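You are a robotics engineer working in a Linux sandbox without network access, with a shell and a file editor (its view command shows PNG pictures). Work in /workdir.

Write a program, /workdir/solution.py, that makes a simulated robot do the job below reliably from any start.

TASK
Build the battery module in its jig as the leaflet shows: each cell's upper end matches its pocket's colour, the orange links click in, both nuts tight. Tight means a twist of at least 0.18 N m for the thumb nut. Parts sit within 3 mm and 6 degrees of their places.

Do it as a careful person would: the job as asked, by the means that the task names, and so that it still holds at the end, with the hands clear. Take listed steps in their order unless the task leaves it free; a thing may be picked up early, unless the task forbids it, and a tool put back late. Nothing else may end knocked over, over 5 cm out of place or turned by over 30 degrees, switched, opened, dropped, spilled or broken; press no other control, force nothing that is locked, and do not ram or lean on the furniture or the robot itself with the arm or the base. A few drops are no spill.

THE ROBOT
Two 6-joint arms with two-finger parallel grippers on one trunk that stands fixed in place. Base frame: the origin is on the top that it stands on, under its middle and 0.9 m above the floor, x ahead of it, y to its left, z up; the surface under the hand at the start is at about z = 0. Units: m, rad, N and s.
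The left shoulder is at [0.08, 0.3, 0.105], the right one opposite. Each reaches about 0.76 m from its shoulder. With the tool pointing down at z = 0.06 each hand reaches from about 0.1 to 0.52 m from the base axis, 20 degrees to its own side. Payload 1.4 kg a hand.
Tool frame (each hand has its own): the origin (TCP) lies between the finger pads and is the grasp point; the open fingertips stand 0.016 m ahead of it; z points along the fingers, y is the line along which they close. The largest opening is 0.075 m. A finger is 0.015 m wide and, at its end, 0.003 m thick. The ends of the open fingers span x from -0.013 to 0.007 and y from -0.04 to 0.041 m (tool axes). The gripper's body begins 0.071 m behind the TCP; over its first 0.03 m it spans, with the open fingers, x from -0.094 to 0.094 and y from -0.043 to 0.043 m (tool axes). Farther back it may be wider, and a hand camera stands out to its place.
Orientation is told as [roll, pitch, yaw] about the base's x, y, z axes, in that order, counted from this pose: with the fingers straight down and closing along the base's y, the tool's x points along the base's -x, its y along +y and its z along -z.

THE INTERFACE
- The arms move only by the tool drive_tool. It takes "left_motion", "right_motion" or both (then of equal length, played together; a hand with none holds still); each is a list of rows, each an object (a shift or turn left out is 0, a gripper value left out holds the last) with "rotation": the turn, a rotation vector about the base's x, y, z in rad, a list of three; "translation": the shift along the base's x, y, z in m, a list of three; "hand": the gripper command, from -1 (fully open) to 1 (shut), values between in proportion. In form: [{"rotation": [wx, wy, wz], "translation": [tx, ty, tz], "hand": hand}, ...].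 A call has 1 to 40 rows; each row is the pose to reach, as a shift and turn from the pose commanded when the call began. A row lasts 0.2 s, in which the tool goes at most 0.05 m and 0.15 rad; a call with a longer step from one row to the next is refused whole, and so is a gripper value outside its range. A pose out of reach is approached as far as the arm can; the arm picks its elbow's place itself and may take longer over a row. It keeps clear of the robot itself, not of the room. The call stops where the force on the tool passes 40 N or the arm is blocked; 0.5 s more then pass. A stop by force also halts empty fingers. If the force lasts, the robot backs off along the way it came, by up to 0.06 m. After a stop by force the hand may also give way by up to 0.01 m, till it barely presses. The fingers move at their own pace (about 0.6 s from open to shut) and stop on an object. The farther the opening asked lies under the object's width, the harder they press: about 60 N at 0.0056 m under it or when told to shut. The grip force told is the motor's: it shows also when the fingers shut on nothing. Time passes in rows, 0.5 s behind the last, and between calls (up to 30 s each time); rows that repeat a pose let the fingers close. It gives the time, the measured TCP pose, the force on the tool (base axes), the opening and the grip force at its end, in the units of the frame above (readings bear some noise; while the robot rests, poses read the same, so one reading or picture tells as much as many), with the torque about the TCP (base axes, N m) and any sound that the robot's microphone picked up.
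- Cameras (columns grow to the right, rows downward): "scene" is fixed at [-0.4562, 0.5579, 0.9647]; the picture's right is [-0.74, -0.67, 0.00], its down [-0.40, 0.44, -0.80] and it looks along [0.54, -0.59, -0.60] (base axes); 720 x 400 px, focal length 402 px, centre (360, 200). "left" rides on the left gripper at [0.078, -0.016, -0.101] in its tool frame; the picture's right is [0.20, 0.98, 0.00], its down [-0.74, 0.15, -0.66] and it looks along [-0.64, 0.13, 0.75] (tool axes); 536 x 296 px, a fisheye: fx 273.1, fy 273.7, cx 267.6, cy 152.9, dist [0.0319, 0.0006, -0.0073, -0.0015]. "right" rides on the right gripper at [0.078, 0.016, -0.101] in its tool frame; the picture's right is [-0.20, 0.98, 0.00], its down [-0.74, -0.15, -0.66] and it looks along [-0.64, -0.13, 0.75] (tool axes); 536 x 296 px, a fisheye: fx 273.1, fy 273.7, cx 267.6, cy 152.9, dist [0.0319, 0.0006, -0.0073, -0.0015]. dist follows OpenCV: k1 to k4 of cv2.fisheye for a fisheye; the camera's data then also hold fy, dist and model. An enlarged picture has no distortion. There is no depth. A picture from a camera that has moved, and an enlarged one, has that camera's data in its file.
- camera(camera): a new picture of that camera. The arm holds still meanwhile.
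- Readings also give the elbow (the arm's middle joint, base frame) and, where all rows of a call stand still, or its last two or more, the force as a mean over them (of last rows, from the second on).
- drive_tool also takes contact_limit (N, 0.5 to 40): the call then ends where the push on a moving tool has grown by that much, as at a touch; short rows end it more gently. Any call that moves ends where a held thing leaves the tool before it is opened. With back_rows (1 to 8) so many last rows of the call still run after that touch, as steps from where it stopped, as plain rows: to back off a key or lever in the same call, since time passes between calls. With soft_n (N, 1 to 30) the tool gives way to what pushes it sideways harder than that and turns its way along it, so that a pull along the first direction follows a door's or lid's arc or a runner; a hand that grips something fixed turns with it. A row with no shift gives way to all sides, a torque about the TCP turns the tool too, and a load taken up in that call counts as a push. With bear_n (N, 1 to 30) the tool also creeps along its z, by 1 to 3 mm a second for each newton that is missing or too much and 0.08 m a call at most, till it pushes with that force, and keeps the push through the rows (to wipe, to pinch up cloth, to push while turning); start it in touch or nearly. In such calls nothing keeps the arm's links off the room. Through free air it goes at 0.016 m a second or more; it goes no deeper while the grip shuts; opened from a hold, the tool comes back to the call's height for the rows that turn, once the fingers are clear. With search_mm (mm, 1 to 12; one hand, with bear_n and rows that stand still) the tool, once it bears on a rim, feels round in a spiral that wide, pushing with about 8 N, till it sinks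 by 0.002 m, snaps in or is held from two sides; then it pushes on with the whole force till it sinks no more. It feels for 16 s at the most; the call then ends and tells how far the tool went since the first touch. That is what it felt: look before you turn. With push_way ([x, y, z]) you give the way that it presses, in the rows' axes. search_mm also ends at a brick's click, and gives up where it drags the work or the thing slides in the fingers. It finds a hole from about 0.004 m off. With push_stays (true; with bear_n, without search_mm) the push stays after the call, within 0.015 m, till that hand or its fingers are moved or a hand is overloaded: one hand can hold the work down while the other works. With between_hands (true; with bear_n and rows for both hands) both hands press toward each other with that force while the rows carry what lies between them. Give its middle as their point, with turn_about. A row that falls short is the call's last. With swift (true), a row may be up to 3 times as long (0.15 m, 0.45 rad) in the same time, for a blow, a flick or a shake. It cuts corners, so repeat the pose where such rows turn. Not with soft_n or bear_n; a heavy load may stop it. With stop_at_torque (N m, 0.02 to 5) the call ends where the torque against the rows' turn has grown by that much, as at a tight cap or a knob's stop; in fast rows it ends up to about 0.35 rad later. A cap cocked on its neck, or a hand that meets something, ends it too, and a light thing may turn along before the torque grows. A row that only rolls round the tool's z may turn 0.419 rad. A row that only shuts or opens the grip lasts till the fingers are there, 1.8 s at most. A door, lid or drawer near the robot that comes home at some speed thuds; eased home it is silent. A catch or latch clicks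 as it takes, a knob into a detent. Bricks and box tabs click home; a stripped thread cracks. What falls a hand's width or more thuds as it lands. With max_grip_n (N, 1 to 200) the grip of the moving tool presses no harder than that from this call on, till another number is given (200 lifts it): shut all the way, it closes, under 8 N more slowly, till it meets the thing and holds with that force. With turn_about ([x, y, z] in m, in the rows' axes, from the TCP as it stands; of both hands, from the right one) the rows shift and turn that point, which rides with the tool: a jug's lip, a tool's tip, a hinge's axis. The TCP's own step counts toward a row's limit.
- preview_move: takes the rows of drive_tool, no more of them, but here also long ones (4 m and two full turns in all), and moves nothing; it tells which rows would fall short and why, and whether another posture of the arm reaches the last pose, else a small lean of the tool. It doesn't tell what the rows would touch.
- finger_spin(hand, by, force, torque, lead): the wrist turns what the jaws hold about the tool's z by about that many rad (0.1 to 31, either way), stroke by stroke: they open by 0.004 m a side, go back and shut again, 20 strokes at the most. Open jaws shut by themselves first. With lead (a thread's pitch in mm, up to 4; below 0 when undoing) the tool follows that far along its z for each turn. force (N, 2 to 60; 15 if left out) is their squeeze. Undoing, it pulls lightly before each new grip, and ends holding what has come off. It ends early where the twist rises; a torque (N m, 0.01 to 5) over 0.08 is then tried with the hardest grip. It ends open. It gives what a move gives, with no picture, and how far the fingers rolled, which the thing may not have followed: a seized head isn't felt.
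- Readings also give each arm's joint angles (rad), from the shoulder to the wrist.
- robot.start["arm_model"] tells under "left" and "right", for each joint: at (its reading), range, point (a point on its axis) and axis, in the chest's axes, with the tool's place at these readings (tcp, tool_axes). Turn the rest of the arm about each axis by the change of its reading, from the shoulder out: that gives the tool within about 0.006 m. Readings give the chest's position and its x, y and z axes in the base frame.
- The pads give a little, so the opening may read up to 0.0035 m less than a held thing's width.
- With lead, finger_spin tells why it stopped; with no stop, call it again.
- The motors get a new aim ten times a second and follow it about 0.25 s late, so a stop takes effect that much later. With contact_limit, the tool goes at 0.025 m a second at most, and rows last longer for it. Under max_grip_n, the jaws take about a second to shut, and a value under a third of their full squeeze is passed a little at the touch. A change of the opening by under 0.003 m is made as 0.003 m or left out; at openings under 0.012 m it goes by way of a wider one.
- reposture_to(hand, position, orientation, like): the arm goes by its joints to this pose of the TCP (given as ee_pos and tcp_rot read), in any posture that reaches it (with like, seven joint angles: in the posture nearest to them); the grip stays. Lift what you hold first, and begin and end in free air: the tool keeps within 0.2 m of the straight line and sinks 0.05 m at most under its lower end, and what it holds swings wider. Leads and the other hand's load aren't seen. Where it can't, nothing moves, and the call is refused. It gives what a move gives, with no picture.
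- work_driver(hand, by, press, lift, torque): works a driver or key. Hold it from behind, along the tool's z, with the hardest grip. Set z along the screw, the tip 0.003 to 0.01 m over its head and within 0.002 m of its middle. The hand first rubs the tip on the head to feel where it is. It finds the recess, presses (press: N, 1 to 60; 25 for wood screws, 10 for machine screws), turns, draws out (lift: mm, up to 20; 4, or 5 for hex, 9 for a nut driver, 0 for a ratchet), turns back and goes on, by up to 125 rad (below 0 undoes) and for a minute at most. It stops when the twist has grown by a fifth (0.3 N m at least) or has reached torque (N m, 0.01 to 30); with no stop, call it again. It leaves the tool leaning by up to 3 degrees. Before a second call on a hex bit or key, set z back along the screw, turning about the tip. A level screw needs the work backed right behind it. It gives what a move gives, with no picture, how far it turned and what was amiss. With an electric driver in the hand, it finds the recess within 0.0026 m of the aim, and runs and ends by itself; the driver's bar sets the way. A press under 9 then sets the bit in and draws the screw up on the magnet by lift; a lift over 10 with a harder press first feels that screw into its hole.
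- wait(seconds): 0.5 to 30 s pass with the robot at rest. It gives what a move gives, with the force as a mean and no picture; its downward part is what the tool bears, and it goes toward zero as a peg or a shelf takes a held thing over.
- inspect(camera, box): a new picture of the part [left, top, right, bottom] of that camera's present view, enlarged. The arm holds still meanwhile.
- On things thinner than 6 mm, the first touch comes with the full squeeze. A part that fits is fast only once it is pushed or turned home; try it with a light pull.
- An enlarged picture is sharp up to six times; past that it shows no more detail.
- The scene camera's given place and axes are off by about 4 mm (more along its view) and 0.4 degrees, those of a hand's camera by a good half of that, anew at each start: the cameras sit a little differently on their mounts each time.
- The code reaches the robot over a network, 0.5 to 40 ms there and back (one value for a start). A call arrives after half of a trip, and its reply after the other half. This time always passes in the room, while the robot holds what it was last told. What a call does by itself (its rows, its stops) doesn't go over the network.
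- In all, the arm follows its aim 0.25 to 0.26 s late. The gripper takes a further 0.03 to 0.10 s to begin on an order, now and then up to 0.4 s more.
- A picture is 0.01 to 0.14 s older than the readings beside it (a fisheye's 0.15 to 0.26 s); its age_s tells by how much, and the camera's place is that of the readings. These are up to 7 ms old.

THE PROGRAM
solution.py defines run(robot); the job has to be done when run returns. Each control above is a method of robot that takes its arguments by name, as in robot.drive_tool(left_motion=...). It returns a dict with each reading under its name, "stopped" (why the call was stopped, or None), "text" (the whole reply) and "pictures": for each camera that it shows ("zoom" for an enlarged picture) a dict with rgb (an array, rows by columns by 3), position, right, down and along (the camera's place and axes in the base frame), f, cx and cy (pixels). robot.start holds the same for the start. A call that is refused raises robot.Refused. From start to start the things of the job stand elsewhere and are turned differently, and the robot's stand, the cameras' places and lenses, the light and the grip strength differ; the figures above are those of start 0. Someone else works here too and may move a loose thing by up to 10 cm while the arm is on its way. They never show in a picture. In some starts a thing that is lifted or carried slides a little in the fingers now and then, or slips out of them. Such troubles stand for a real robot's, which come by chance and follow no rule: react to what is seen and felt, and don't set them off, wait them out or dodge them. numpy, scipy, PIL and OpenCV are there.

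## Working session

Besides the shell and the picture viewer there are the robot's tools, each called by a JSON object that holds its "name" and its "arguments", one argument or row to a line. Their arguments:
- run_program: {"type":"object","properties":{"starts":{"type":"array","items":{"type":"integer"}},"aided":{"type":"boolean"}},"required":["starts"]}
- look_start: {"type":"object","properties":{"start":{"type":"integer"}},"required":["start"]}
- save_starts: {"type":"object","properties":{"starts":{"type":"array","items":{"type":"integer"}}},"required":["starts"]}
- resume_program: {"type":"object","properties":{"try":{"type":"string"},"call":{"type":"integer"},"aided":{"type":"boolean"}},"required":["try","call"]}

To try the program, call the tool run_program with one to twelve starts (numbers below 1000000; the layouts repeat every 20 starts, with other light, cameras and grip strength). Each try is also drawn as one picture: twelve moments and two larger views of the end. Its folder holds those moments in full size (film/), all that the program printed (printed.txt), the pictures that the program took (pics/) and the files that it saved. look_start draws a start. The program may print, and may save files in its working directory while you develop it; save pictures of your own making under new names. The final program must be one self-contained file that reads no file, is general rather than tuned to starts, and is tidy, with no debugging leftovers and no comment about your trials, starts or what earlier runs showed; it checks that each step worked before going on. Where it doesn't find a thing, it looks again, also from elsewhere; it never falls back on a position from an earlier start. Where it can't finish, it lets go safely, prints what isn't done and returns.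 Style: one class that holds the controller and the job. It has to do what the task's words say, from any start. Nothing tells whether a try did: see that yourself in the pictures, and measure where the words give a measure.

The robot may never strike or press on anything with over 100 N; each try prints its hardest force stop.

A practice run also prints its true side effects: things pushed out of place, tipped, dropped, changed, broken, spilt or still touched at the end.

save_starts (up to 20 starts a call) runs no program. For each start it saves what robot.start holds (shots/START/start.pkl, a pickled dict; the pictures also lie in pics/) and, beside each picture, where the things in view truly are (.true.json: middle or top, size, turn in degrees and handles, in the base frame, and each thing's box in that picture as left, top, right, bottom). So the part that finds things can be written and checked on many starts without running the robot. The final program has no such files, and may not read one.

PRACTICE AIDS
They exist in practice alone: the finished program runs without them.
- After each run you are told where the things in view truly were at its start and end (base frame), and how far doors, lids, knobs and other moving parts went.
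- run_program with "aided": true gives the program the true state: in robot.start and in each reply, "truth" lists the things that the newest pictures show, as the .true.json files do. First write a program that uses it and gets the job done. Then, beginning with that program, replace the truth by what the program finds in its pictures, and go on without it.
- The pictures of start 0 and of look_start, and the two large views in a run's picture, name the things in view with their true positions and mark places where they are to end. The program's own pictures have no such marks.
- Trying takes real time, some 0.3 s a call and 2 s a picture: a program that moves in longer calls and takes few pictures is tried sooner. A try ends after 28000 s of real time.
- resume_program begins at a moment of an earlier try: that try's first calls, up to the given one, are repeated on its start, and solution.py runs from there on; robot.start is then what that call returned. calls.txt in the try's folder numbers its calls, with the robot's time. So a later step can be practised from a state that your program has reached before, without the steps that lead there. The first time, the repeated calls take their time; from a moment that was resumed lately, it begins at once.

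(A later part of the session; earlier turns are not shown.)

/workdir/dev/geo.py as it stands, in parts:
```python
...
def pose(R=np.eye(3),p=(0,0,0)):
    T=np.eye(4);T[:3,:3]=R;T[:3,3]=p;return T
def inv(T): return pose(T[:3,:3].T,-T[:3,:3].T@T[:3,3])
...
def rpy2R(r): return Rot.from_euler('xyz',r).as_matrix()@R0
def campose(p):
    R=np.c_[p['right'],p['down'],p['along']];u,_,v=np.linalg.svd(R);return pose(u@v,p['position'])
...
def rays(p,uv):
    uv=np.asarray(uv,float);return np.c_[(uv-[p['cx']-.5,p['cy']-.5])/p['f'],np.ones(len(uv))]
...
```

{"name": "run_program", "arguments": {
  "starts": [1,2,3,4,5,6,7,9,10,12]
}}

```text
start 1: the program ran to its end; ended at 86 s after 101 calls; force stops 0; side effects: none; picture: runs/005_start1/film.png
truly, at the start (base frame, m): module cell middle [0.284, 0.401, 0.045], turned -90.0 degrees; module cell middle [0.284, 0.329, 0.045], turned -90.0 degrees; module cell middle [0.284, 0.365, 0.045], turned -90.0 degrees; module cell middle [0.284, 0.293, 0.045], turned -90.0 degrees; module cell middle [0.284, 0.257, 0.045], turned -90.0 degrees; module cell middle [0.328, 0.401, 0.045], turned -90.0 degrees; module cell middle [0.328, 0.329, 0.045], turned -90.0 degrees; module cell middle [0.328, 0.365, 0.045], turned -90.0 degrees; module cell middle [0.328, 0.293, 0.045], turned -90.0 degrees; module cell middle [0.328, 0.257, 0.045], turned -90.0 degrees; upper cell holder middle [0.356, 0.127, 0.018], turned -90.0 degrees; protection board middle [0.386, 0.329, 0.023], turned -90.0 degrees; module lid middle [0.382, -0.214, 0.026], turned -90.0 degrees; cell link middle [0.286, -0.132, 0.019], turned -90.0 degrees; cell link middle [0.286, -0.17, 0.019], turned -90.0 degrees; cell link middle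 [0.286, -0.208, 0.019], turned -90.0 degrees
truly, at the end (base frame, m): module cell middle [0.284, 0.401, 0.045], turned -90.0 degrees; module cell middle [0.284, 0.329, 0.045], turned -90.0 degrees; module cell middle [0.284, 0.365, 0.045], turned -90.0 degrees; module cell middle [0.284, 0.293, 0.045], turned -90.0 degrees; module cell middle [0.284, 0.257, 0.045], turned -90.0 degrees; module cell middle [0.328, 0.401, 0.045], turned -90.0 degrees; module cell middle [0.328, 0.329, 0.045], turned -90.0 degrees; module cell middle [0.328, 0.365, 0.045], turned -90.0 degrees; module cell middle [0.328, 0.293, 0.045], turned -90.0 degrees; module cell middle [0.328, 0.257, 0.045], turned -90.0 degrees; upper cell holder middle [0.344, 0.075, 0.018], turned -90.0 degrees; protection board middle [0.386, 0.329, 0.023], turned -90.0 degrees; module lid middle [0.382, -0.214, 0.026], turned -90.0 degrees; cell link middle [0.286, -0.132, 0.019], turned -90.0 degrees; cell link middle [0.286, -0.17, 0.019], turned -90.0 degrees; cell link middle [0.286, -0.208, 0.019], turned -90.0 degrees

start 2: the program ran to its end; ended at 86 s after 101 calls; force stops 0; side effects: none; picture: runs/005_start2/film.png
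truly, at the start (base frame, m): module cell middle [0.284, 0.401, 0.045], turned -90.0 degrees; module cell middle [0.284, 0.329, 0.045], turned -90.0 degrees; module cell middle [0.284, 0.365, 0.045], turned -90.0 degrees; module cell middle [0.284, 0.293, 0.045], turned -90.0 degrees; module cell middle [0.284, 0.257, 0.045], turned -90.0 degrees; module cell middle [0.328, 0.401, 0.045], turned -90.0 degrees; module cell middle [0.328, 0.329, 0.045], turned -90.0 degrees; module cell middle [0.328, 0.365, 0.045], turned -90.0 degrees; module cell middle [0.328, 0.293, 0.045], turned -90.0 degrees; module cell middle [0.328, 0.257, 0.045], turned -90.0 degrees; upper cell holder middle [0.356, 0.127, 0.018], turned -90.0 degrees; protection board middle [0.386, 0.329, 0.023], turned -90.0 degrees; module lid middle [0.382, -0.214, 0.026], turned -90.0 degrees; cell link middle [0.286, -0.132, 0.019], turned -90.0 degrees; cell link middle [0.286, -0.17, 0.019], turned -90.0 degrees; cell link middle [0.286, -0.208, 0.019], turned -90.0 degrees
truly, at the end (base frame, m): module cell middle [0.284, 0.401, 0.045], turned -90.0 degrees; module cell middle [0.284, 0.329, 0.045], turned -90.0 degrees; module cell middle [0.284, 0.365, 0.045], turned -90.0 degrees; module cell middle [0.284, 0.293, 0.045], turned -90.0 degrees; module cell middle [0.284, 0.257, 0.045], turned -90.0 degrees; module cell middle [0.328, 0.401, 0.045], turned -90.0 degrees; module cell middle [0.328, 0.329, 0.045], turned -90.0 degrees; module cell middle [0.328, 0.365, 0.045], turned -90.0 degrees; module cell middle [0.328, 0.293, 0.045], turned -90.0 degrees; module cell middle [0.328, 0.257, 0.045], turned -90.0 degrees; upper cell holder middle [0.356, 0.127, 0.018], turned -90.0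 degrees; protection board middle [0.386, 0.329, 0.023], turned -90.0 degrees; module lid middle [0.382, -0.214, 0.026], turned -90.0 degrees; cell link middle [0.286, -0.132, 0.019], turned -90.0 degrees; cell link middle [0.286, -0.17, 0.019], turned -90.0 degrees; cell link middle [0.286, -0.208, 0.019], turned -90.0 degrees

start 3: the program ran to its end; ended at 86 s after 101 calls; force stops 0; side effects: module base was pushed out of place; picture: runs/005_start3/film.png
truly, at the start (base frame, m): module cell middle [0.284, 0.401, 0.045], turned -90.0 degrees; module cell middle [0.284, 0.329, 0.045], turned -90.0 degrees; module cell middle [0.284, 0.365, 0.045], turned -90.0 degrees; module cell middle [0.284, 0.293, 0.045], turned -90.0 degrees; module cell middle [0.284, 0.257, 0.045], turned -90.0 degrees; module cell middle [0.328, 0.401, 0.045], turned -90.0 degrees; module cell middle [0.328, 0.329, 0.045], turned -90.0 degrees; module cell middle [0.328, 0.365, 0.045], turned -90.0 degrees; module cell middle [0.328, 0.293, 0.045], turned -90.0 degrees; module cell middle [0.328, 0.257, 0.045], turned -90.0 degrees; upper cell holder middle [0.356, 0.127, 0.018], turned -90.0 degrees; protection board middle [0.386, 0.329, 0.023], turned -90.0 degrees; module lid middle [0.382, -0.214, 0.026], turned -90.0 degrees; cell link middle [0.286, -0.132, 0.019], turned -90.0 degrees; cell link middle [0.286, -0.17, 0.019], turned -90.0 degrees; cell link middle [0.286, -0.208, 0.019], turned -90.0 degrees
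truly, at the end (base frame, m): module cell middle [0.284, 0.401, 0.045], turned -90.0 degrees; module cell middle [0.284, 0.329, 0.045], turned -90.0 degrees; module cell middle [0.284, 0.365, 0.045], turned -90.0 degrees; module cell middle [0.284, 0.293, 0.045], turned -90.0 degrees; module cell middle [0.284, 0.257, 0.045], turned -90.0 degrees; module cell middle [0.328, 0.401, 0.045], turned -90.0 degrees; module cell middle [0.328, 0.329, 0.045], turned -90.0 degrees; module cell middle [0.328, 0.365, 0.045], turned -90.0 degrees; module cell middle [0.328, 0.293, 0.045], turned -90.0 degrees; module cell middle [0.328, 0.257, 0.045], turned -90.0 degrees; upper cell holder middle [0.356, 0.127, 0.018], turned -90.0 degrees; protection board middle [0.386, 0.329, 0.023], turned -90.0 degrees; module lid middle [0.382, -0.214, 0.026], turned -90.0 degrees; cell link middle [0.286, -0.132, 0.019], turned -90.0 degrees; cell link middle [0.286, -0.17, 0.019], turned -90.0 degrees; cell link middle [0.286, -0.208, 0.019], turned -90.0 degrees

start 4: the program ran to its end; ended at 86 s after 101 calls; force stops 0; side effects: none; picture: runs/005_start4/film.png
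truly, at the start (base frame, m): module cell middle [0.284, 0.401, 0.045], turned -90.0 degrees; module cell middle [0.284, 0.329, 0.045], turned -90.0 degrees; module cell middle [0.284, 0.365, 0.045], turned -90.0 degrees; module cell middle [0.284, 0.293, 0.045], turned -90.0 degrees; module cell middle [0.284, 0.257, 0.045], turned -90.0 degrees; module cell middle [0.328, 0.401, 0.045], turned -90.0 degrees; module cell middle [0.328, 0.329, 0.045], turned -90.0 degrees; module cell middle [0.328, 0.365, 0.045], turned -90.0 degrees; module cell middle [0.328, 0.293, 0.045], turned -90.0 degrees; module cell middle [0.328, 0.257, 0.045], turned -90.0 degrees; upper cell holder middle [0.356, 0.127, 0.018], turned -90.0 degrees; protection board middle [0.386, 0.329, 0.023], turned -90.0 degrees; module lid middle [0.382, -0.214, 0.026], turned -90.0 degrees; cell link middle [0.286, -0.132, 0.019], turned -90.0 degrees; cell link middle [0.286, -0.17, 0.019], turned -90.0 degrees; cell link middle [0.286, -0.208, 0.019], turned -90.0 degrees
truly, at the end (base frame, m): module cell middle [0.284, 0.401, 0.045], turned -90.0 degrees; module cell middle [0.284, 0.329, 0.045], turned -90.0 degrees; module cell middle [0.284, 0.365, 0.045], turned -90.0 degrees; module cell middle [0.284, 0.293, 0.045], turned -90.0 degrees; module cell middle [0.284, 0.257, 0.045], turned -90.0 degrees; module cell middle [0.328, 0.401, 0.045], turned -90.0 degrees; module cell middle [0.328, 0.329, 0.045], turned -90.0 degrees; module cell middle [0.328, 0.365, 0.045], turned -90.0 degrees; module cell middle [0.328, 0.293, 0.045], turned -90.0 degrees; module cell middle [0.328, 0.257, 0.045], turned -90.0 degrees; upper cell holder middle [0.356, 0.127, 0.018], turned -90.0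 degrees; protection board middle [0.386, 0.329, 0.023], turned -90.0 degrees; module lid middle [0.382, -0.214, 0.026], turned -90.0 degrees; cell link middle [0.286, -0.132, 0.019], turned -90.0 degrees; cell link middle [0.286, -0.17, 0.019], turned -90.0 degrees; cell link middle [0.286, -0.208, 0.019], turned -90.0 degrees

start 5: the program ran to its end; ended at 85 s after 101 calls; force stops 0; side effects: none; picture: runs/005_start5/film.png
truly, at the start (base frame, m): module cell middle [0.284, 0.401, 0.045], turned -90.0 degrees; module cell middle [0.284, 0.329, 0.045], turned -90.0 degrees; module cell middle [0.284, 0.365, 0.045], turned -90.0 degrees; module cell middle [0.284, 0.293, 0.045], turned -90.0 degrees; module cell middle [0.284, 0.257, 0.045], turned -90.0 degrees; module cell middle [0.328, 0.401, 0.045], turned -90.0 degrees; module cell middle [0.328, 0.329, 0.045], turned -90.0 degrees; module cell middle [0.328, 0.365, 0.045], turned -90.0 degrees; module cell middle [0.328, 0.293, 0.045], turned -90.0 degrees; module cell middle [0.328, 0.257, 0.045], turned -90.0 degrees; upper cell holder middle [0.356, 0.127, 0.018], turned -90.0 degrees; protection board middle [0.386, 0.329, 0.023], turned -90.0 degrees; module lid middle [0.382, -0.214, 0.026], turned -90.0 degrees; cell link middle [0.286, -0.132, 0.019], turned -90.0 degrees; cell link middle [0.286, -0.17, 0.019], turned -90.0 degrees; cell link middle [0.286, -0.208, 0.019], turned -90.0 degrees
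truly, at the end (base frame, m): module cell middle [0.284, 0.401, 0.045], turned -90.0 degrees; module cell middle [0.284, 0.329, 0.045], turned -90.0 degrees; module cell middle [0.284, 0.365, 0.045], turned -90.0 degrees; module cell middle [0.284, 0.293, 0.045], turned -90.0 degrees; module cell middle [0.284, 0.257, 0.045], turned -90.0 degrees; module cell middle [0.328, 0.401, 0.045], turned -90.0 degrees; module cell middle [0.328, 0.329, 0.045], turned -90.0 degrees; module cell middle [0.328, 0.365, 0.045], turned -90.0 degrees; module cell middle [0.328, 0.293, 0.045], turned -90.0 degrees; module cell middle [0.328, 0.257, 0.045], turned -90.0 degrees; upper cell holder middle [0.356, 0.127, 0.018], turned -90.0 degrees; protection board middle [0.386, 0.329, 0.023], turned -90.0 degrees; module lid middle [0.382, -0.214, 0.026], turned -90.0 degrees; cell link middle [0.286, -0.132, 0.019], turned -90.0 degrees; cell link middle [0.286, -0.17, 0.019], turned -90.0 degrees; cell link middle [0.286, -0.208, 0.019], turned -90.0 degrees

start 6: the program ran to its end; ended at 86 s after 101 calls; force stops 0; side effects: none; picture: runs/005_start6/film.png
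truly, at the start (base frame, m): module cell middle [0.284, 0.401, 0.045], turned -90.0 degrees; module cell middle [0.284, 0.329, 0.045], turned -90.0 degrees; module cell middle [0.284, 0.365, 0.045], turned -90.0 degrees; module cell middle [0.284, 0.293, 0.045], turned -90.0 degrees; module cell middle [0.284, 0.257, 0.045], turned -90.0 degrees; module cell middle [0.328, 0.401, 0.045], turned -90.0 degrees; module cell middle [0.328, 0.329, 0.045], turned -90.0 degrees; module cell middle [0.328, 0.365, 0.045], turned -90.0 degrees; module cell middle [0.328, 0.293, 0.045], turned -90.0 degrees; module cell middle [0.328, 0.257, 0.045], turned -90.0 degrees; upper cell holder middle [0.356, 0.127, 0.018], turned -90.0 degrees; protection board middle [0.386, 0.329, 0.023], turned -90.0 degrees; module lid middle [0.382, -0.214, 0.026], turned -90.0 degrees; cell link middle [0.286, -0.132, 0.019], turned -90.0 degrees; cell link middle [0.286, -0.17, 0.019], turned -90.0 degrees; cell link middle [0.286, -0.208, 0.019], turned -90.0 degrees
truly, at the end (base frame, m): module cell middle [0.284, 0.401, 0.045], turned -90.0 degrees; module cell middle [0.284, 0.329, 0.045], turned -90.0 degrees; module cell middle [0.284, 0.365, 0.045], turned -90.0 degrees; module cell middle [0.284, 0.293, 0.045], turned -90.0 degrees; module cell middle [0.284, 0.257, 0.045], turned -90.0 degrees; module cell middle [0.328, 0.401, 0.045], turned -90.0 degrees; module cell middle [0.328, 0.329, 0.045], turned -90.0 degrees; module cell middle [0.328, 0.365, 0.045], turned -90.0 degrees; module cell middle [0.328, 0.293, 0.045], turned -90.0 degrees; module cell middle [0.328, 0.257, 0.045], turned -90.0 degrees; upper cell holder middle [0.356, 0.127, 0.018], turned -90.0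 degrees; protection board middle [0.386, 0.329, 0.023], turned -90.0 degrees; module lid middle [0.382, -0.214, 0.026], turned -90.0 degrees; cell link middle [0.286, -0.132, 0.019], turned -90.0 degrees; cell link middle [0.286, -0.17, 0.019], turned -90.0 degrees; cell link middle [0.286, -0.208, 0.019], turned -90.0 degrees

start 7: the program ran to its end; ended at 84 s after 101 calls; force stops 0; side effects: none; picture: runs/005_start7/film.png
truly, at the start (base frame, m): module cell middle [0.284, 0.401, 0.045], turned -90.0 degrees; module cell middle [0.284, 0.329, 0.045], turned -90.0 degrees; module cell middle [0.284, 0.365, 0.045], turned -90.0 degrees; module cell middle [0.284, 0.293, 0.045], turned -90.0 degrees; module cell middle [0.284, 0.257, 0.045], turned -90.0 degrees; module cell middle [0.328, 0.401, 0.045], turned -90.0 degrees; module cell middle [0.328, 0.329, 0.045], turned -90.0 degrees; module cell middle [0.328, 0.365, 0.045], turned -90.0 degrees; module cell middle [0.328, 0.293, 0.045], turned -90.0 degrees; module cell middle [0.328, 0.257, 0.045], turned -90.0 degrees; upper cell holder middle [0.356, 0.127, 0.018], turned -90.0 degrees; protection board middle [0.386, 0.329, 0.023], turned -90.0 degrees; module lid middle [0.382, -0.214, 0.026], turned -90.0 degrees; cell link middle [0.286, -0.132, 0.019], turned -90.0 degrees; cell link middle [0.286, -0.17, 0.019], turned -90.0 degrees; cell link middle [0.286, -0.208, 0.019], turned -90.0 degrees
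truly, at the end (base frame, m): module cell middle [0.284, 0.401, 0.045], turned -90.0 degrees; module cell middle [0.284, 0.329, 0.045], turned -90.0 degrees; module cell middle [0.284, 0.365, 0.045], turned -90.0 degrees; module cell middle [0.284, 0.293, 0.045], turned -90.0 degrees; module cell middle [0.284, 0.257, 0.045], turned -90.0 degrees; module cell middle [0.328, 0.401, 0.045], turned -90.0 degrees; module cell middle [0.328, 0.329, 0.045], turned -90.0 degrees; module cell middle [0.328, 0.365, 0.045], turned -90.0 degrees; module cell middle [0.328, 0.293, 0.045], turned -90.0 degrees; module cell middle [0.328, 0.257, 0.045], turned -90.0 degrees; upper cell holder middle [0.356, 0.127, 0.018], turned -90.0 degrees; protection board middle [0.386, 0.329, 0.023], turned -90.0 degrees; module lid middle [0.382, -0.214, 0.026], turned -90.0 degrees; cell link middle [0.286, -0.132, 0.019], turned -90.0 degrees; cell link middle [0.286, -0.17, 0.019], turned -90.0 degrees; cell link middle [0.286, -0.208, 0.019], turned -90.0 degrees

start 9: the program ran to its end; ended at 83 s after 101 calls; force stops 0; side effects: none; picture: runs/005_start9/film.png
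truly, at the start (base frame, m): module cell middle [0.284, 0.401, 0.045], turned -90.0 degrees; module cell middle [0.284, 0.329, 0.045], turned -90.0 degrees; module cell middle [0.284, 0.365, 0.045], turned -90.0 degrees; module cell middle [0.284, 0.293, 0.045], turned -90.0 degrees; module cell middle [0.284, 0.257, 0.045], turned -90.0 degrees; module cell middle [0.328, 0.401, 0.045], turned -90.0 degrees; module cell middle [0.328, 0.329, 0.045], turned -90.0 degrees; module cell middle [0.328, 0.365, 0.045], turned -90.0 degrees; module cell middle [0.328, 0.293, 0.045], turned -90.0 degrees; module cell middle [0.328, 0.257, 0.045], turned -90.0 degrees; upper cell holder middle [0.356, 0.127, 0.018], turned -90.0 degrees; protection board middle [0.386, 0.329, 0.023], turned -90.0 degrees; module lid middle [0.382, -0.214, 0.026], turned -90.0 degrees; cell link middle [0.286, -0.132, 0.019], turned -90.0 degrees; cell link middle [0.286, -0.17, 0.019], turned -90.0 degrees; cell link middle [0.286, -0.208, 0.019], turned -90.0 degrees
truly, at the end (base frame, m): module cell middle [0.284, 0.401, 0.045], turned -90.0 degrees; module cell middle [0.284, 0.329, 0.045], turned -90.0 degrees; module cell middle [0.284, 0.365, 0.045], turned -90.0 degrees; module cell middle [0.284, 0.293, 0.045], turned -90.0 degrees; module cell middle [0.284, 0.257, 0.045], turned -90.0 degrees; module cell middle [0.328, 0.401, 0.045], turned -90.0 degrees; module cell middle [0.328, 0.329, 0.045], turned -90.0 degrees; module cell middle [0.328, 0.365, 0.045], turned -90.0 degrees; module cell middle [0.328, 0.293, 0.045], turned -90.0 degrees; module cell middle [0.328, 0.257, 0.045], turned -90.0 degrees; upper cell holder middle [0.356, 0.127, 0.018], turned -90.0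 degrees; protection board middle [0.386, 0.329, 0.023], turned -90.0 degrees; module lid middle [0.382, -0.214, 0.026], turned -90.0 degrees; cell link middle [0.286, -0.132, 0.019], turned -90.0 degrees; cell link middle [0.286, -0.17, 0.019], turned -90.0 degrees; cell link middle [0.286, -0.208, 0.019], turned -90.0 degrees

start 10: the program ran to its end; ended at 86 s after 101 calls; force stops 0; side effects: none; picture: runs/005_start10/film.png
truly, at the start (base frame, m): module cell middle [0.284, 0.401, 0.045], turned -90.0 degrees; module cell middle [0.284, 0.329, 0.045], turned -90.0 degrees; module cell middle [0.284, 0.365, 0.045], turned -90.0 degrees; module cell middle [0.284, 0.293, 0.045], turned -90.0 degrees; module cell middle [0.284, 0.257, 0.045], turned -90.0 degrees; module cell middle [0.328, 0.401, 0.045], turned -90.0 degrees; module cell middle [0.328, 0.329, 0.045], turned -90.0 degrees; module cell middle [0.328, 0.365, 0.045], turned -90.0 degrees; module cell middle [0.328, 0.293, 0.045], turned -90.0 degrees; module cell middle [0.328, 0.257, 0.045], turned -90.0 degrees; upper cell holder middle [0.356, 0.127, 0.018], turned -90.0 degrees; protection board middle [0.386, 0.329, 0.023], turned -90.0 degrees; module lid middle [0.382, -0.214, 0.026], turned -90.0 degrees; cell link middle [0.286, -0.132, 0.019], turned -90.0 degrees; cell link middle [0.286, -0.17, 0.019], turned -90.0 degrees; cell link middle [0.286, -0.208, 0.019], turned -90.0 degrees
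truly, at the end (base frame, m): module cell middle [0.284, 0.401, 0.045], turned -90.0 degrees; module cell middle [0.284, 0.329, 0.045], turned -90.0 degrees; module cell middle [0.284, 0.365, 0.045], turned -90.0 degrees; module cell middle [0.284, 0.293, 0.045], turned -90.0 degrees; module cell middle [0.284, 0.257, 0.045], turned -90.0 degrees; module cell middle [0.328, 0.401, 0.045], turned -90.0 degrees; module cell middle [0.328, 0.329, 0.045], turned -90.0 degrees; module cell middle [0.328, 0.365, 0.045], turned -90.0 degrees; module cell middle [0.328, 0.293, 0.045], turned -90.0 degrees; module cell middle [0.328, 0.257, 0.045], turned -90.0 degrees; upper cell holder middle [0.356, 0.127, 0.018], turned -90.0 degrees; protection board middle [0.386, 0.329, 0.023], turned -90.0 degrees; module lid middle [0.382, -0.214, 0.026], turned -90.0 degrees; cell link middle [0.286, -0.132, 0.019], turned -90.0 degrees; cell link middle [0.286, -0.17, 0.019], turned -90.0 degrees; cell link middle [0.286, -0.208, 0.019], turned -90.0 degrees

start 12: the program ran to its end; ended at 86 s after 101 calls; force stops 0; side effects: none; picture: runs/005_start12/film.png
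truly, at the start (base frame, m): module cell middle [0.284, 0.401, 0.045], turned -90.0 degrees; module cell middle [0.284, 0.329, 0.045], turned -90.0 degrees; module cell middle [0.284, 0.365, 0.045], turned -90.0 degrees; module cell middle [0.284, 0.293, 0.045], turned -90.0 degrees; module cell middle [0.284, 0.257, 0.045], turned -90.0 degrees; module cell middle [0.328, 0.401, 0.045], turned -90.0 degrees; module cell middle [0.328, 0.329, 0.045], turned -90.0 degrees; module cell middle [0.328, 0.365, 0.045], turned -90.0 degrees; module cell middle [0.328, 0.293, 0.045], turned -90.0 degrees; module cell middle [0.328, 0.257, 0.045], turned -90.0 degrees; upper cell holder middle [0.356, 0.127, 0.018], turned -90.0 degrees; protection board middle [0.386, 0.329, 0.023], turned -90.0 degrees; module lid middle [0.382, -0.214, 0.026], turned -90.0 degrees; cell link middle [0.286, -0.132, 0.019], turned -90.0 degrees; cell link middle [0.286, -0.17, 0.019], turned -90.0 degrees; cell link middle [0.286, -0.208, 0.019], turned -90.0 degrees
truly, at the end (base frame, m): module cell middle [0.284, 0.401, 0.045], turned -90.0 degrees; module cell middle [0.284, 0.329, 0.045], turned -90.0 degrees; module cell middle [0.284, 0.365, 0.045], turned -90.0 degrees; module cell middle [0.284, 0.293, 0.045], turned -90.0 degrees; module cell middle [0.284, 0.257, 0.045], turned -90.0 degrees; module cell middle [0.328, 0.401, 0.045], turned -90.0 degrees; module cell middle [0.328, 0.329, 0.045], turned -90.0 degrees; module cell middle [0.328, 0.365, 0.045], turned -90.0 degrees; module cell middle [0.328, 0.293, 0.045], turned -90.0 degrees; module cell middle [0.328, 0.257, 0.045], turned -90.0 degrees; upper cell holder middle [0.356, 0.127, 0.018], turned -90.0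 degrees; protection board middle [0.386, 0.329, 0.023], turned -90.0 degrees; module lid middle [0.382, -0.214, 0.026], turned -90.0 degrees; cell link middle [0.286, -0.132, 0.019], turned -90.0 degrees; cell link middle [0.286, -0.17, 0.019], turned -90.0 degrees; cell link middle [0.286, -0.208, 0.019], turned -90.0 degrees
```

```bash
cd /workdir; python3 - <<'E'
import pickle,cv2,numpy as np
L,_=pickle.load(open('runs/005_start3/log.pkl','rb'))
ims=[cv2.resize(l['pic']['rgb'][...,::-1],(300,300),interpolation=cv2.INTER_AREA) for l in L[10:34]]
for i,m in enumerate(ims): cv2.putText(m,str(i+10),(3,14),0,.5,(0,255,255),1)
cv2.imwrite('pics/m.png',np.vstack([np.hstack(ims[r*6:r*6+6]) for r in range(4)]))
for i,l in enumerate(L[10:31]): print(i+10,l['read']['left_ee_pos'],l['read']['left_wrist_force'])
L,_=pickle.load(open('runs/005_start1/log.pkl','rb'))
ims=[cv2.resize(l['pic']['rgb'][...,::-1],(300,300),interpolation=cv2.INTER_AREA) for l in L[0:18]]
for i,m in enumerate(ims): cv2.putText(m,str(i),(3,14),0,.5,(0,255,255),1)
cv2.imwrite('pics/m2.png',np.vstack([np.hstack(ims[r*6:r*6+6]) for r in range(3)]))
E
```

```text
10 [0.2677, 0.3298, 0.1642] [-1.8, 1.0, -1.1]
11 [0.2882, 0.2697, 0.1224] [-0.4, -0.2, 0.8]
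12 [0.3391, 0.2681, 0.1208] [-4.6, 0.0, -2.4]
13 [0.2884, 0.2175, 0.1645] [-1.2, 1.8, -0.9]
14 [0.2388, 0.1305, 0.1651] [1.1, 0.3, -0.1]
15 [0.1983, 0.1304, 0.1506] [3.6, -2.3, 2.9]
16 [0.2996, 0.129, 0.1506] [-4.0, 1.2, -2.0]
17 [0.2588, -0.0, 0.15] [-3.8, 4.9, -2.6]
18 [0.2628, -0.0185, 0.1393] [-3.6, 4.8, 24.2]
19 [0.2791, -0.0442, 0.1327] [-4.3, 4.1, -3.7]
20 [0.2612, 0.0659, 0.1422] [3.4, -4.1, 1.3]
21 [0.2596, 0.1021, 0.1439] [0.2, 0.2, -0.4]
22 [0.2593, 0.1316, 0.1438] [3.5, -3.5, 2.3]
23 [0.3521, 0.1311, 0.1298] [-6.3, 3.9, -3.9]
24 [0.3528, 0.1303, 0.0424] [-0.2, -0.1, 0.2]
25 [0.3525, 0.1325, 0.1279] [-2.6, 0.8, -2.3]
26 [0.3782, 0.2719, 0.1083] [0.4, -0.3, -0.3]
27 [0.3001, 0.222, 0.1446] [3.3, -0.9, -0.3]
28 [0.259, 0.1314, 0.1444] [-1.4, 3.3, -2.2]
29 [0.2393, 0.1308, 0.1444] [0.4, -1.5, 1.5]
30 [0.2583, 0.3314, 0.1433] [-3.3, -1.6, -2.8]
```

View /workdir/pics/m.png

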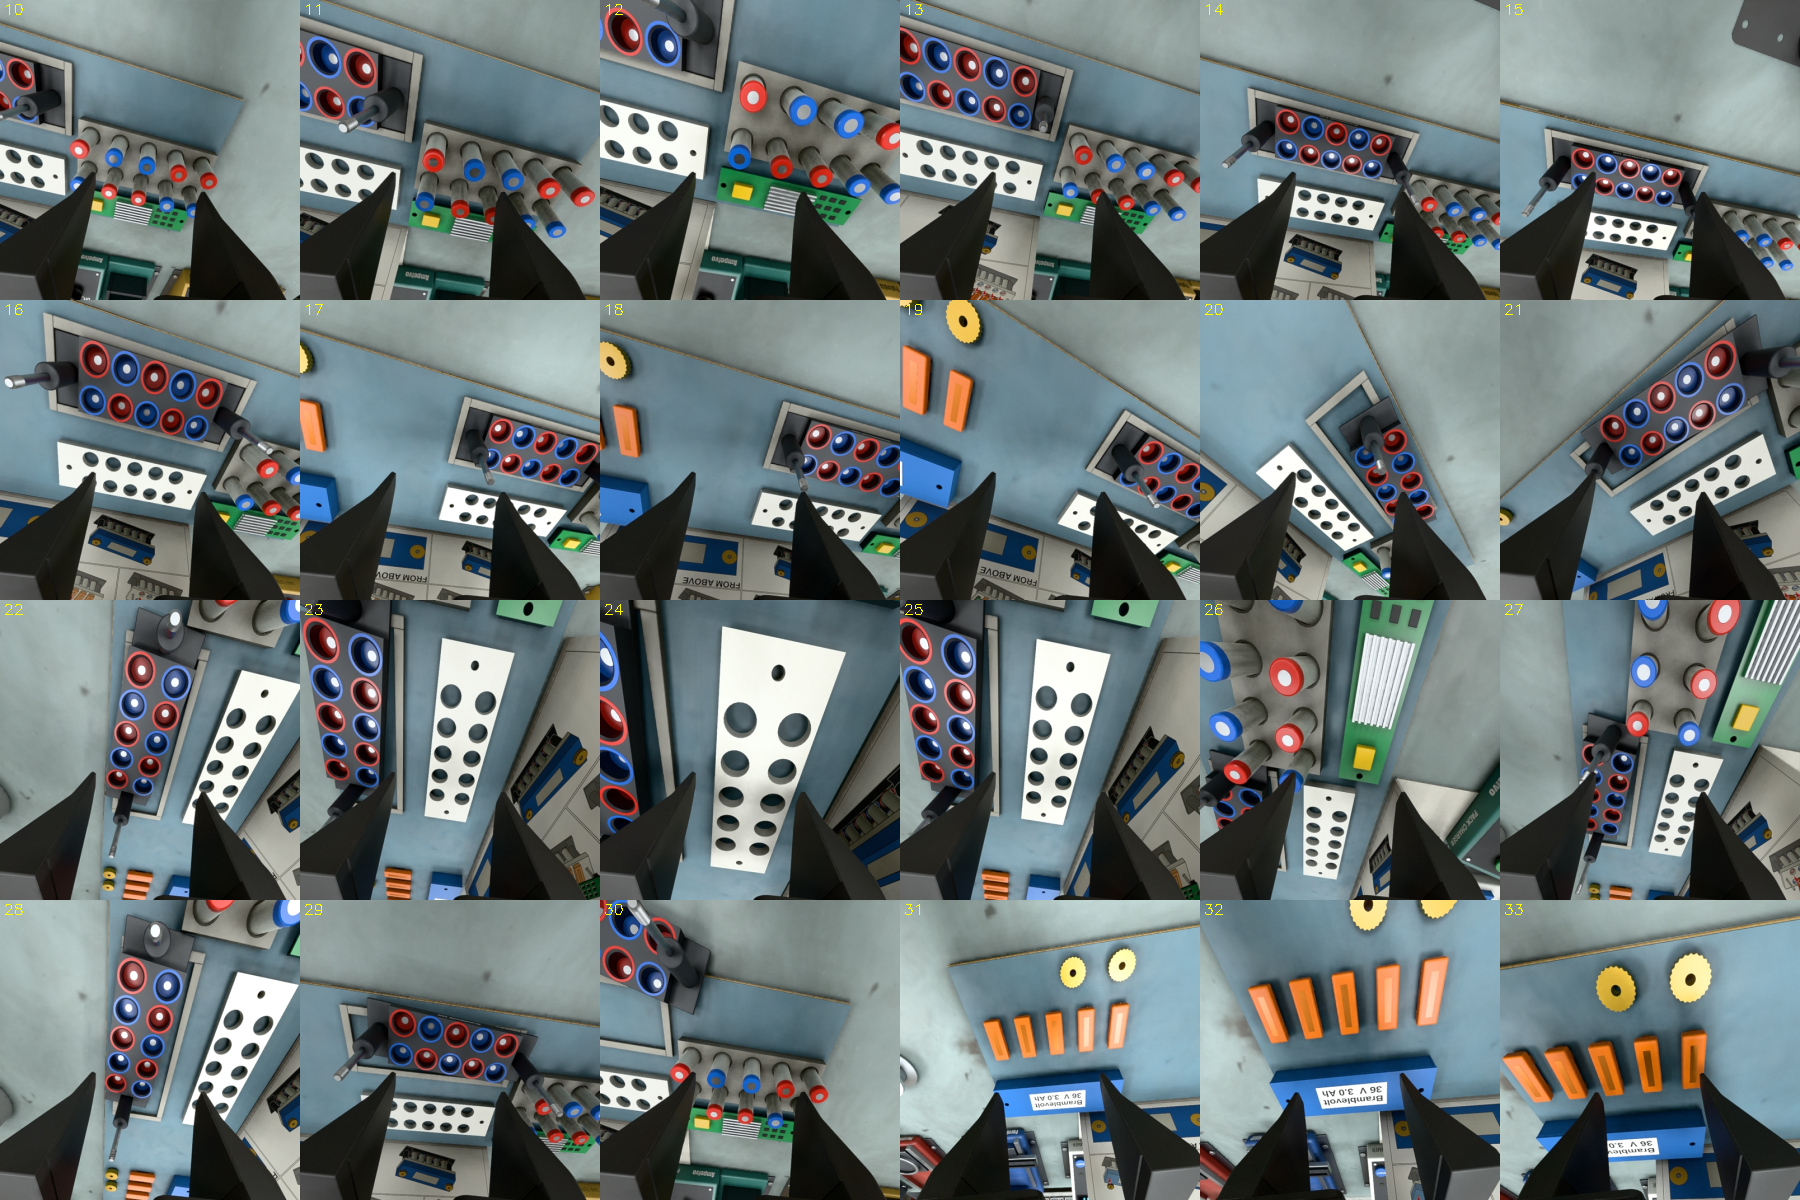

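View /workdir/pics/m2.png

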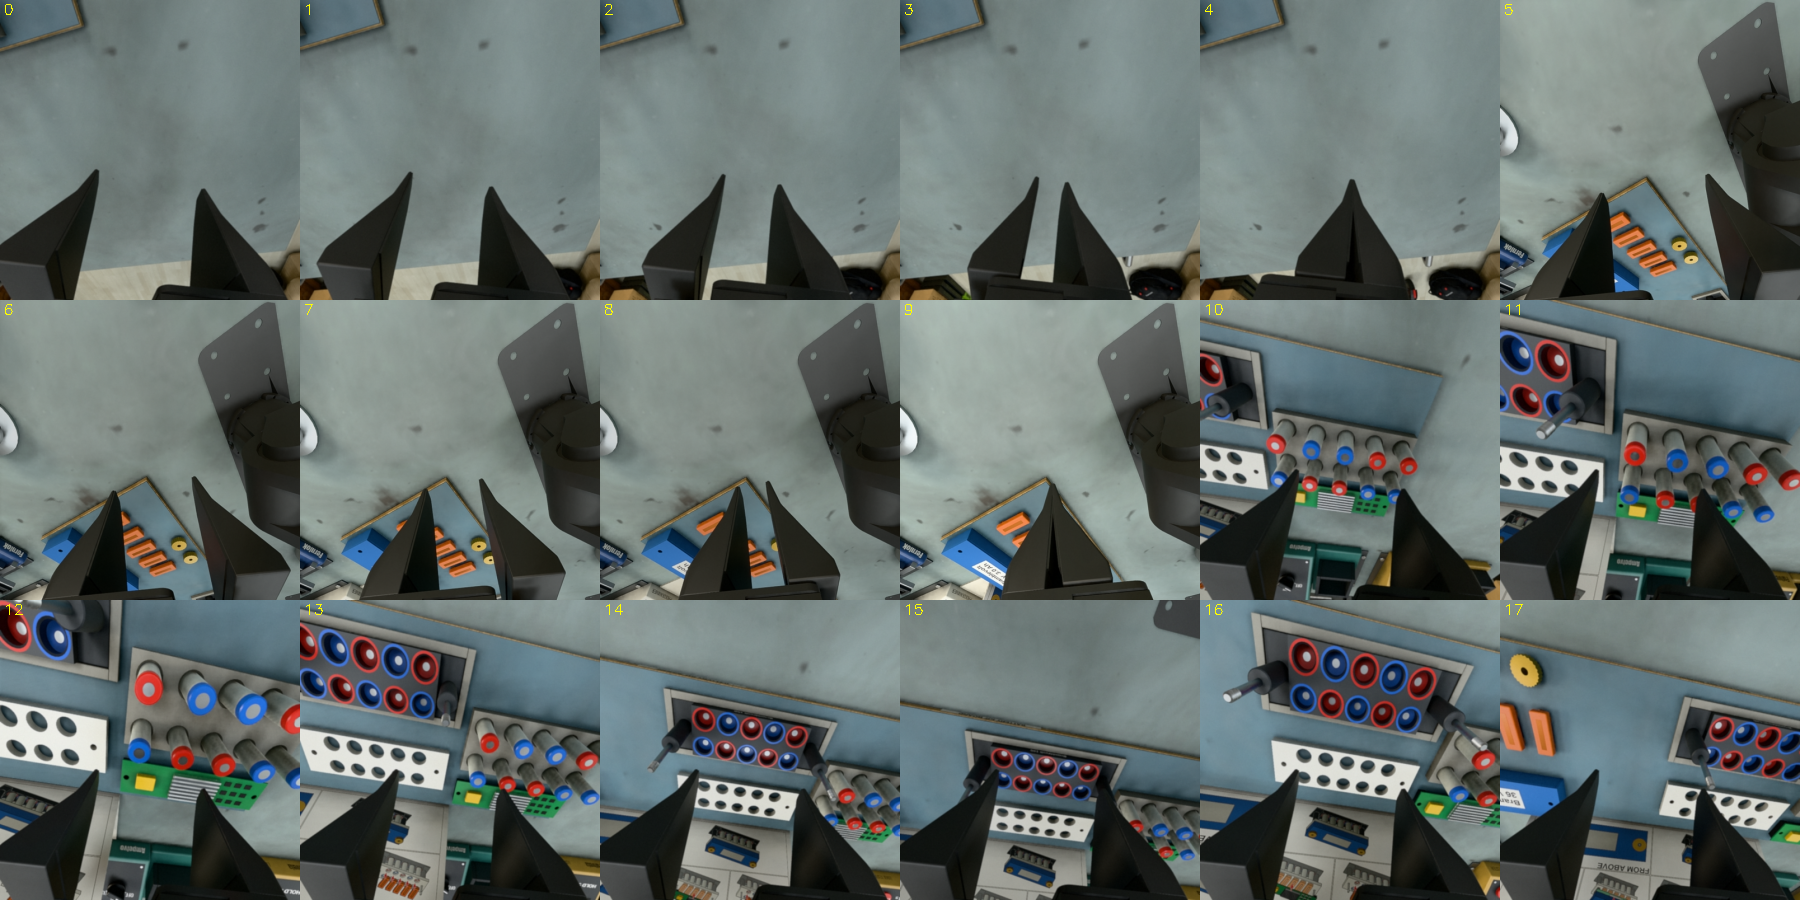

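```bash
cd /workdir; python3 - <<'E'
import pickle,cv2,numpy as np
L,_=pickle.load(open('runs/005_start3/log.pkl','rb'))
print(L[18]['read']['text']); print(L[18]['read']['stopped'])
ims=[np.clip(255*(L[i]['pic']['rgb'][280:,:,::-1]/255.)**.5,0,255).astype(np.uint8) for i in (0,2,4,5,7,9)]
ims=[cv2.resize(m,None,fx=1.7,fy=1.7,interpolation=cv2.INTER_CUBIC) for m in ims]
cv2.imwrite('pics/m.png',np.hstack([np.vstack(ims[:3]),np.vstack(ims[3:])]))
print([l['read'][l['h']+'_width'] for l in L[:10]],{k:v for k,v in L[0]['pic'].items() if k!='rgb'})
L,_=pickle.load(open('runs/005_start1/log.pkl','rb'))
ims=[cv2.resize(l['pic']['rgb'][...,::-1],(220,220),interpolation=cv2.INTER_AREA) for l in L[18:26]]
cv2.imwrite('pics/m2.png',np.hstack(ims))
E
```

```text
clock: 43.9
left_ee_pos: [0.2628, -0.0185, 0.1393]
left_tcp_rot: [-0.021, 0.007, 0.002]
left_wrist_force: [-3.6, 4.8, 24.2]
left_wrist_torque: [0.98, -0.01, 0.04]
left_width: 0.075
left_grasp_force: 0.6
left_joint angles: [0.904, 0.524, 0.0, 1.105, 1.501, 1.553, 0.906]
left_elbow: [0.1539, 0.18, 0.3339]
right_ee_pos: [0.1704, -0.36, 0.1294]
right_tcp_rot: [-0.002, 0.0, 1.201]
right_wrist_force: [1.2, -0.1, 0.5]
right_wrist_torque: [-0.01, 0.01, -0.01]
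right_width: 0.075
right_grasp_force: 0.0
right_joint angles: [-0.148, -0.567, 0.0, 2.211, 1.496, 1.571, -1.351]
right_elbow: [-0.0601, -0.2819, 0.328]
left joints allow a turn about the tool's z of: [3.142, -1.047]
chest position: [0.0001, 0.0, 0.1049]
chest axes: [[1.0, 0.0, 0.0002], [0.0, 1.0, 0.0], [-0.0002, 0.0, 1.0]]
None
[0.075, 0.0561, 0.0381, 0.0189, 0.0, 0.075, 0.0561, 0.0381, 0.0189, 0.0] {'position': array([0.1562, 0.4409, 0.2319]), 'right': array([-9.854e-01,  1.699e-01,  2.000e-04]), 'down': array([0.1287, 0.7455, 0.654 ]), 'along': array([ 0.111 ,  0.6445, -0.7565]), 'f': 340.9, 'cx': 266.9, 'cy': 377.5, 'age_s': 0.241}
```

View /workdir/pics/m.png

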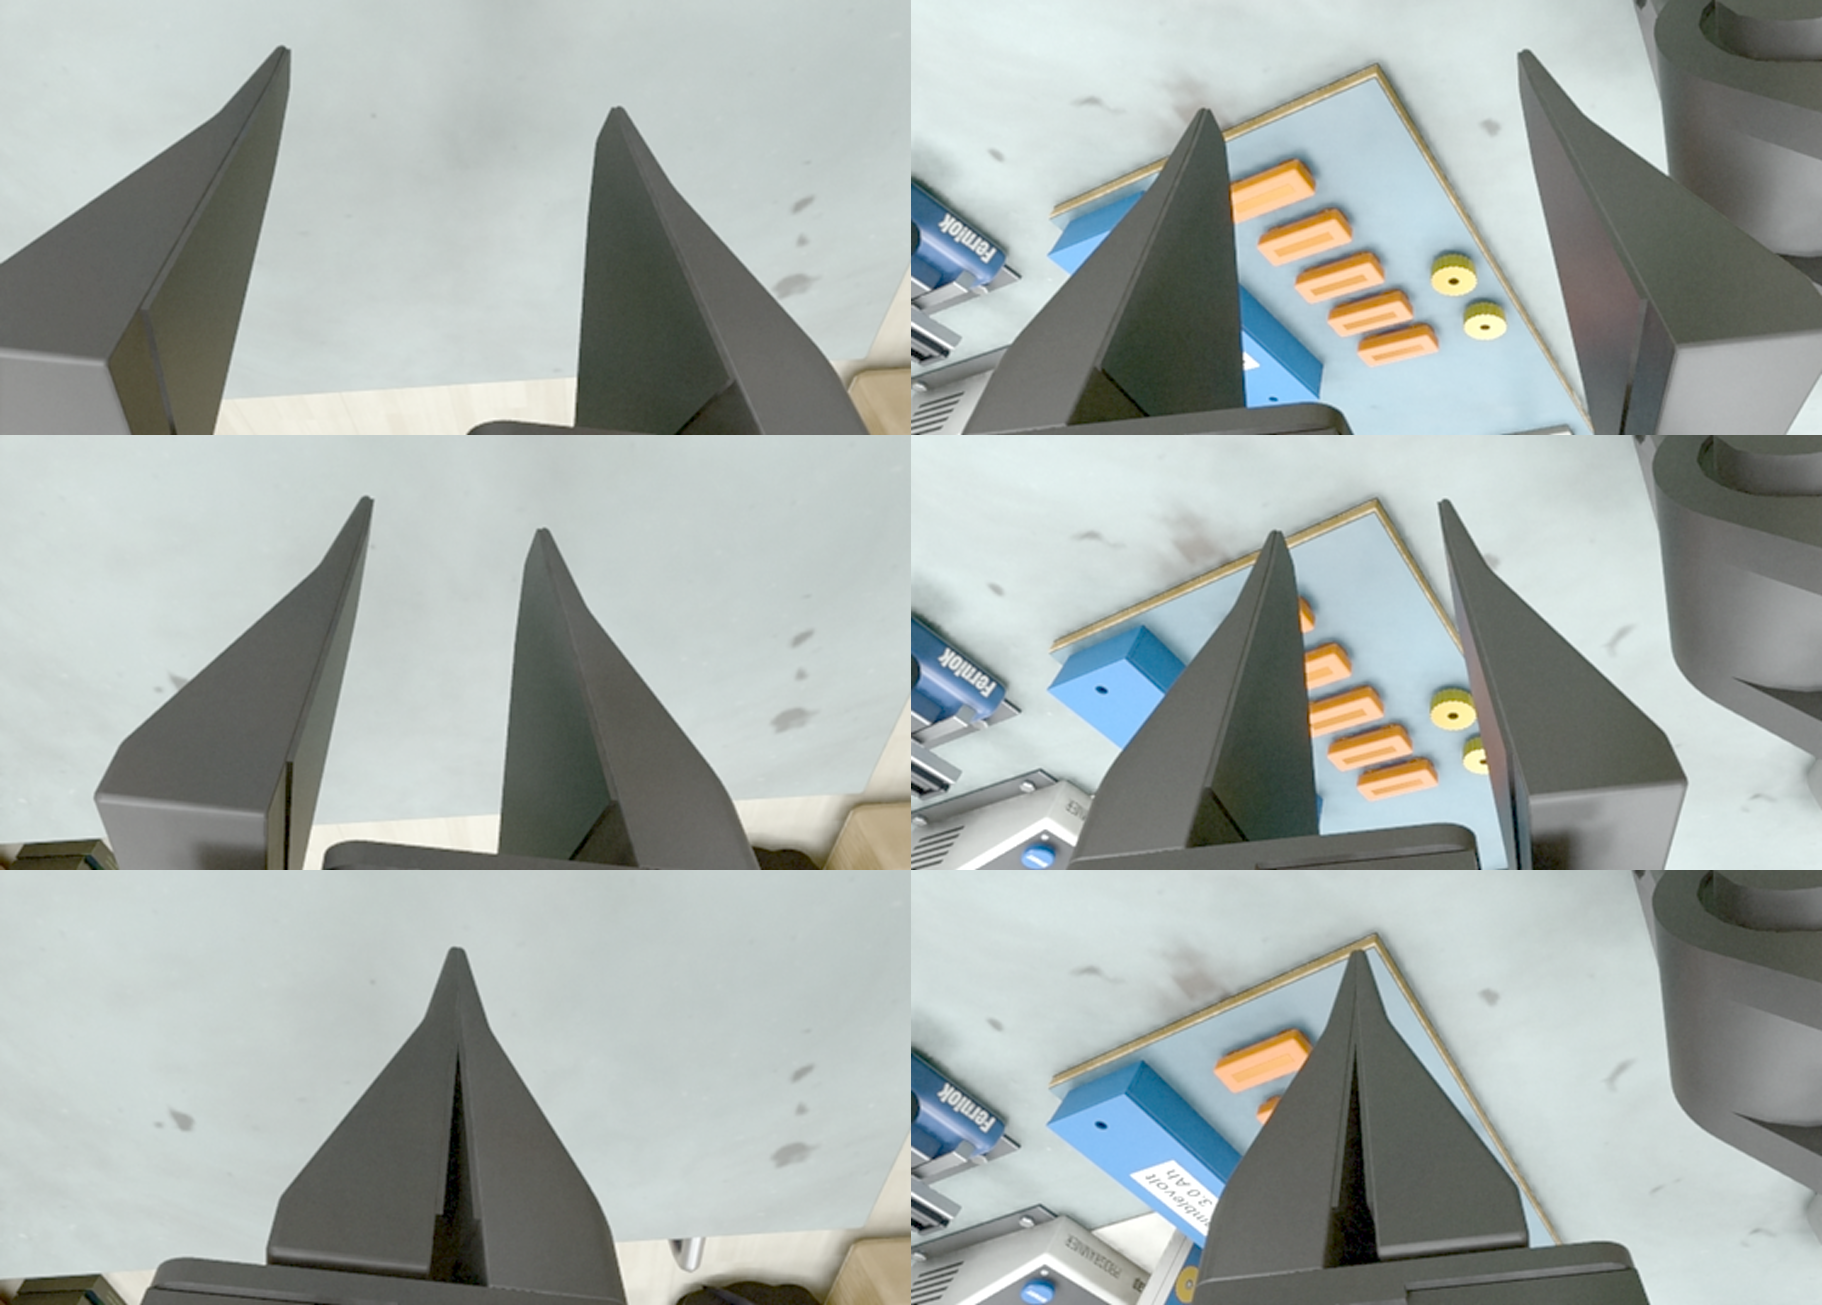

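View /workdir/pics/m2.png

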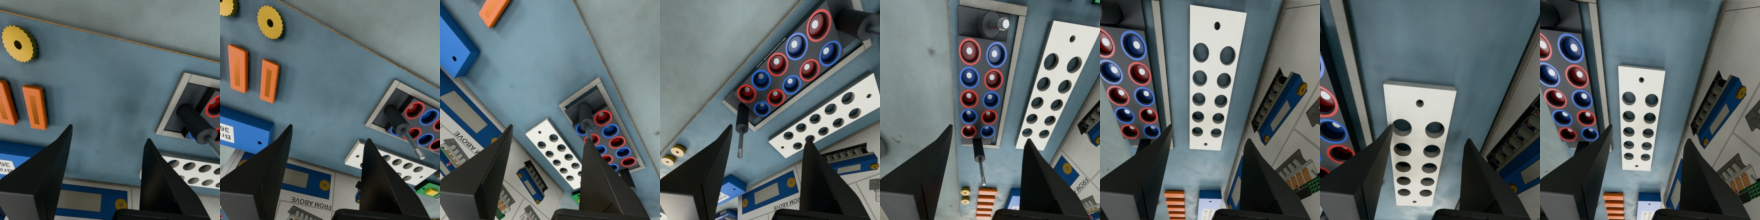

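```bash
cd /workdir/dev; cat > fing.py <<'E'
from geo import *
L,_=pickle.load(open('../runs/005_start3/log.pkl','rb'))
def mount(l):
    r=l['read'];h=l['h'];return inv(pose(rpy2R(r[h+'_tcp_rot']),r[h+'_ee_pos']))@campose(l['pic'])
Ms=[mount(l) for l in L if l['h']=='left'];print(np.mean(Ms,0));print(np.std(Ms,0));M=Ms[0]
print(np.mean([mount(l) for l in L if l['h']=='right'],0))
def tri(obs,s):
    A=[];b=[]
    for w,(u,v) in obs:
        d=M[:3,:3]@rays(L[0]['pic'],[[(u+.5)/1.7-.5,(v+.5)/1.7-.5+280]])[0];d/=np.linalg.norm(d);Q=np.eye(3)-np.outer(d,d)
        A.append(Q);b.append(Q@(M[:3,3]-[0,s*w/2,0]))
    x,r,_,_=np.linalg.lstsq(np.vstack(A),np.concatenate(b));return x*1000,np.sqrt(r)*1000
print('tipA',tri([(.075,(283,46)),(.0381,(366,61)),(0,(455,78))],-1))
print('kneeA',tri([(.075,(218,116)),(.0381,(315,133)),(0,(424,152))],-1))
print('padA',tri([(.075,(146,310)),(.0381,(288,327)),(0,(436,345))],-1))
print('baseA',tri([(.075,(106,363)),(.0381,(266,378)),(0,(431,398))],-1))
print('o1',tri([(.0381,(122,308)),(0,(281,326))],-1))
print('o2',tri([(.0381,(96,362)),(0,(267,382))],-1))
print('tipB',tri([(.075,(619,107)),(.0381,(544,93)),(0,(460,79))],1))
print('kneeB',tri([(.075,(675,190)),(.0381,(587,175)),(0,(491,162))],1))
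print('padB',tri([(.075,(733,381)),(.0381,(618,366)),(0,(480,350))],1))
print('o1B',tri([(.075,(812,344)),(.0381,(716,343)),(0,(599,334))],1))
# far edge of the inner faces: intersect with the plane y=+-w/2
for w,s,pts in[(.075,-1,[(289,52),(288,85),(215,430)]),(.075,1,[(612,108),(595,148),(575,415)])]:
    for u,v in pts:
        d=M[:3,:3]@rays(L[0]['pic'],[[(u+.5)/1.7-.5,(v+.5)/1.7-.5+280]])[0];print(s,(M[:3,3]+d*(s*w/2-M[1,3])/d[1])*1000)
E
python3 fing.py
```

```text
[[ 0.2031 -0.739  -0.6424  0.0779]
 [ 0.9792  0.1523  0.1343 -0.0162]
 [-0.0014 -0.6563  0.7545 -0.101 ]
 [ 0.      0.      0.      1.    ]]
[[0.0005 0.0009 0.001  0.0002]
 [0.0001 0.0012 0.0013 0.0003]
 [0.0016 0.0012 0.001  0.0002]
 [0.     0.     0.     0.    ]]
[[-0.2024 -0.7381 -0.6436  0.0776]
 [ 0.9793 -0.154  -0.1314  0.0165]
 [-0.0021 -0.6569  0.754  -0.0999]
 [ 0.      0.      0.      1.    ]]
tipA (array([ 9.8795, -1.8781,  8.4769]), array([0.6645]))
kneeA (array([  9.2003,  -7.869 , -17.5332]), array([1.0939]))
padA (array([  9.2682,  -4.6036, -57.8615]), array([0.6021]))
baseA (array([ 11.321 ,  -5.4184, -66.3607]), array([0.6398]))
o1 (array([ 11.5218, -24.7344, -59.2148]), array([0.0095]))
o2 (array([ 11.043 , -24.7587, -66.3302]), array([0.2218]))
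tipB (array([ 9.7621, -0.4075,  8.3014]), array([0.3212]))
kneeB (array([  9.5184,   5.3058, -17.969 ]), array([0.2856]))
padB (array([  9.9528,   1.7337, -58.6539]), array([0.6687]))
o1B (array([  5.839 ,  22.1492, -49.5525]), array([1.9037]))
-1 [  9.8519 -37.5      6.8792]
-1 [  1.5933 -37.5      6.6153]
-1 [-35.1167 -37.5    -52.9211]
1 [ 6.4248 37.5    12.5236]
1 [-5.4031 37.5    11.5095]
1 [-43.9531  37.5    -38.8194]
```

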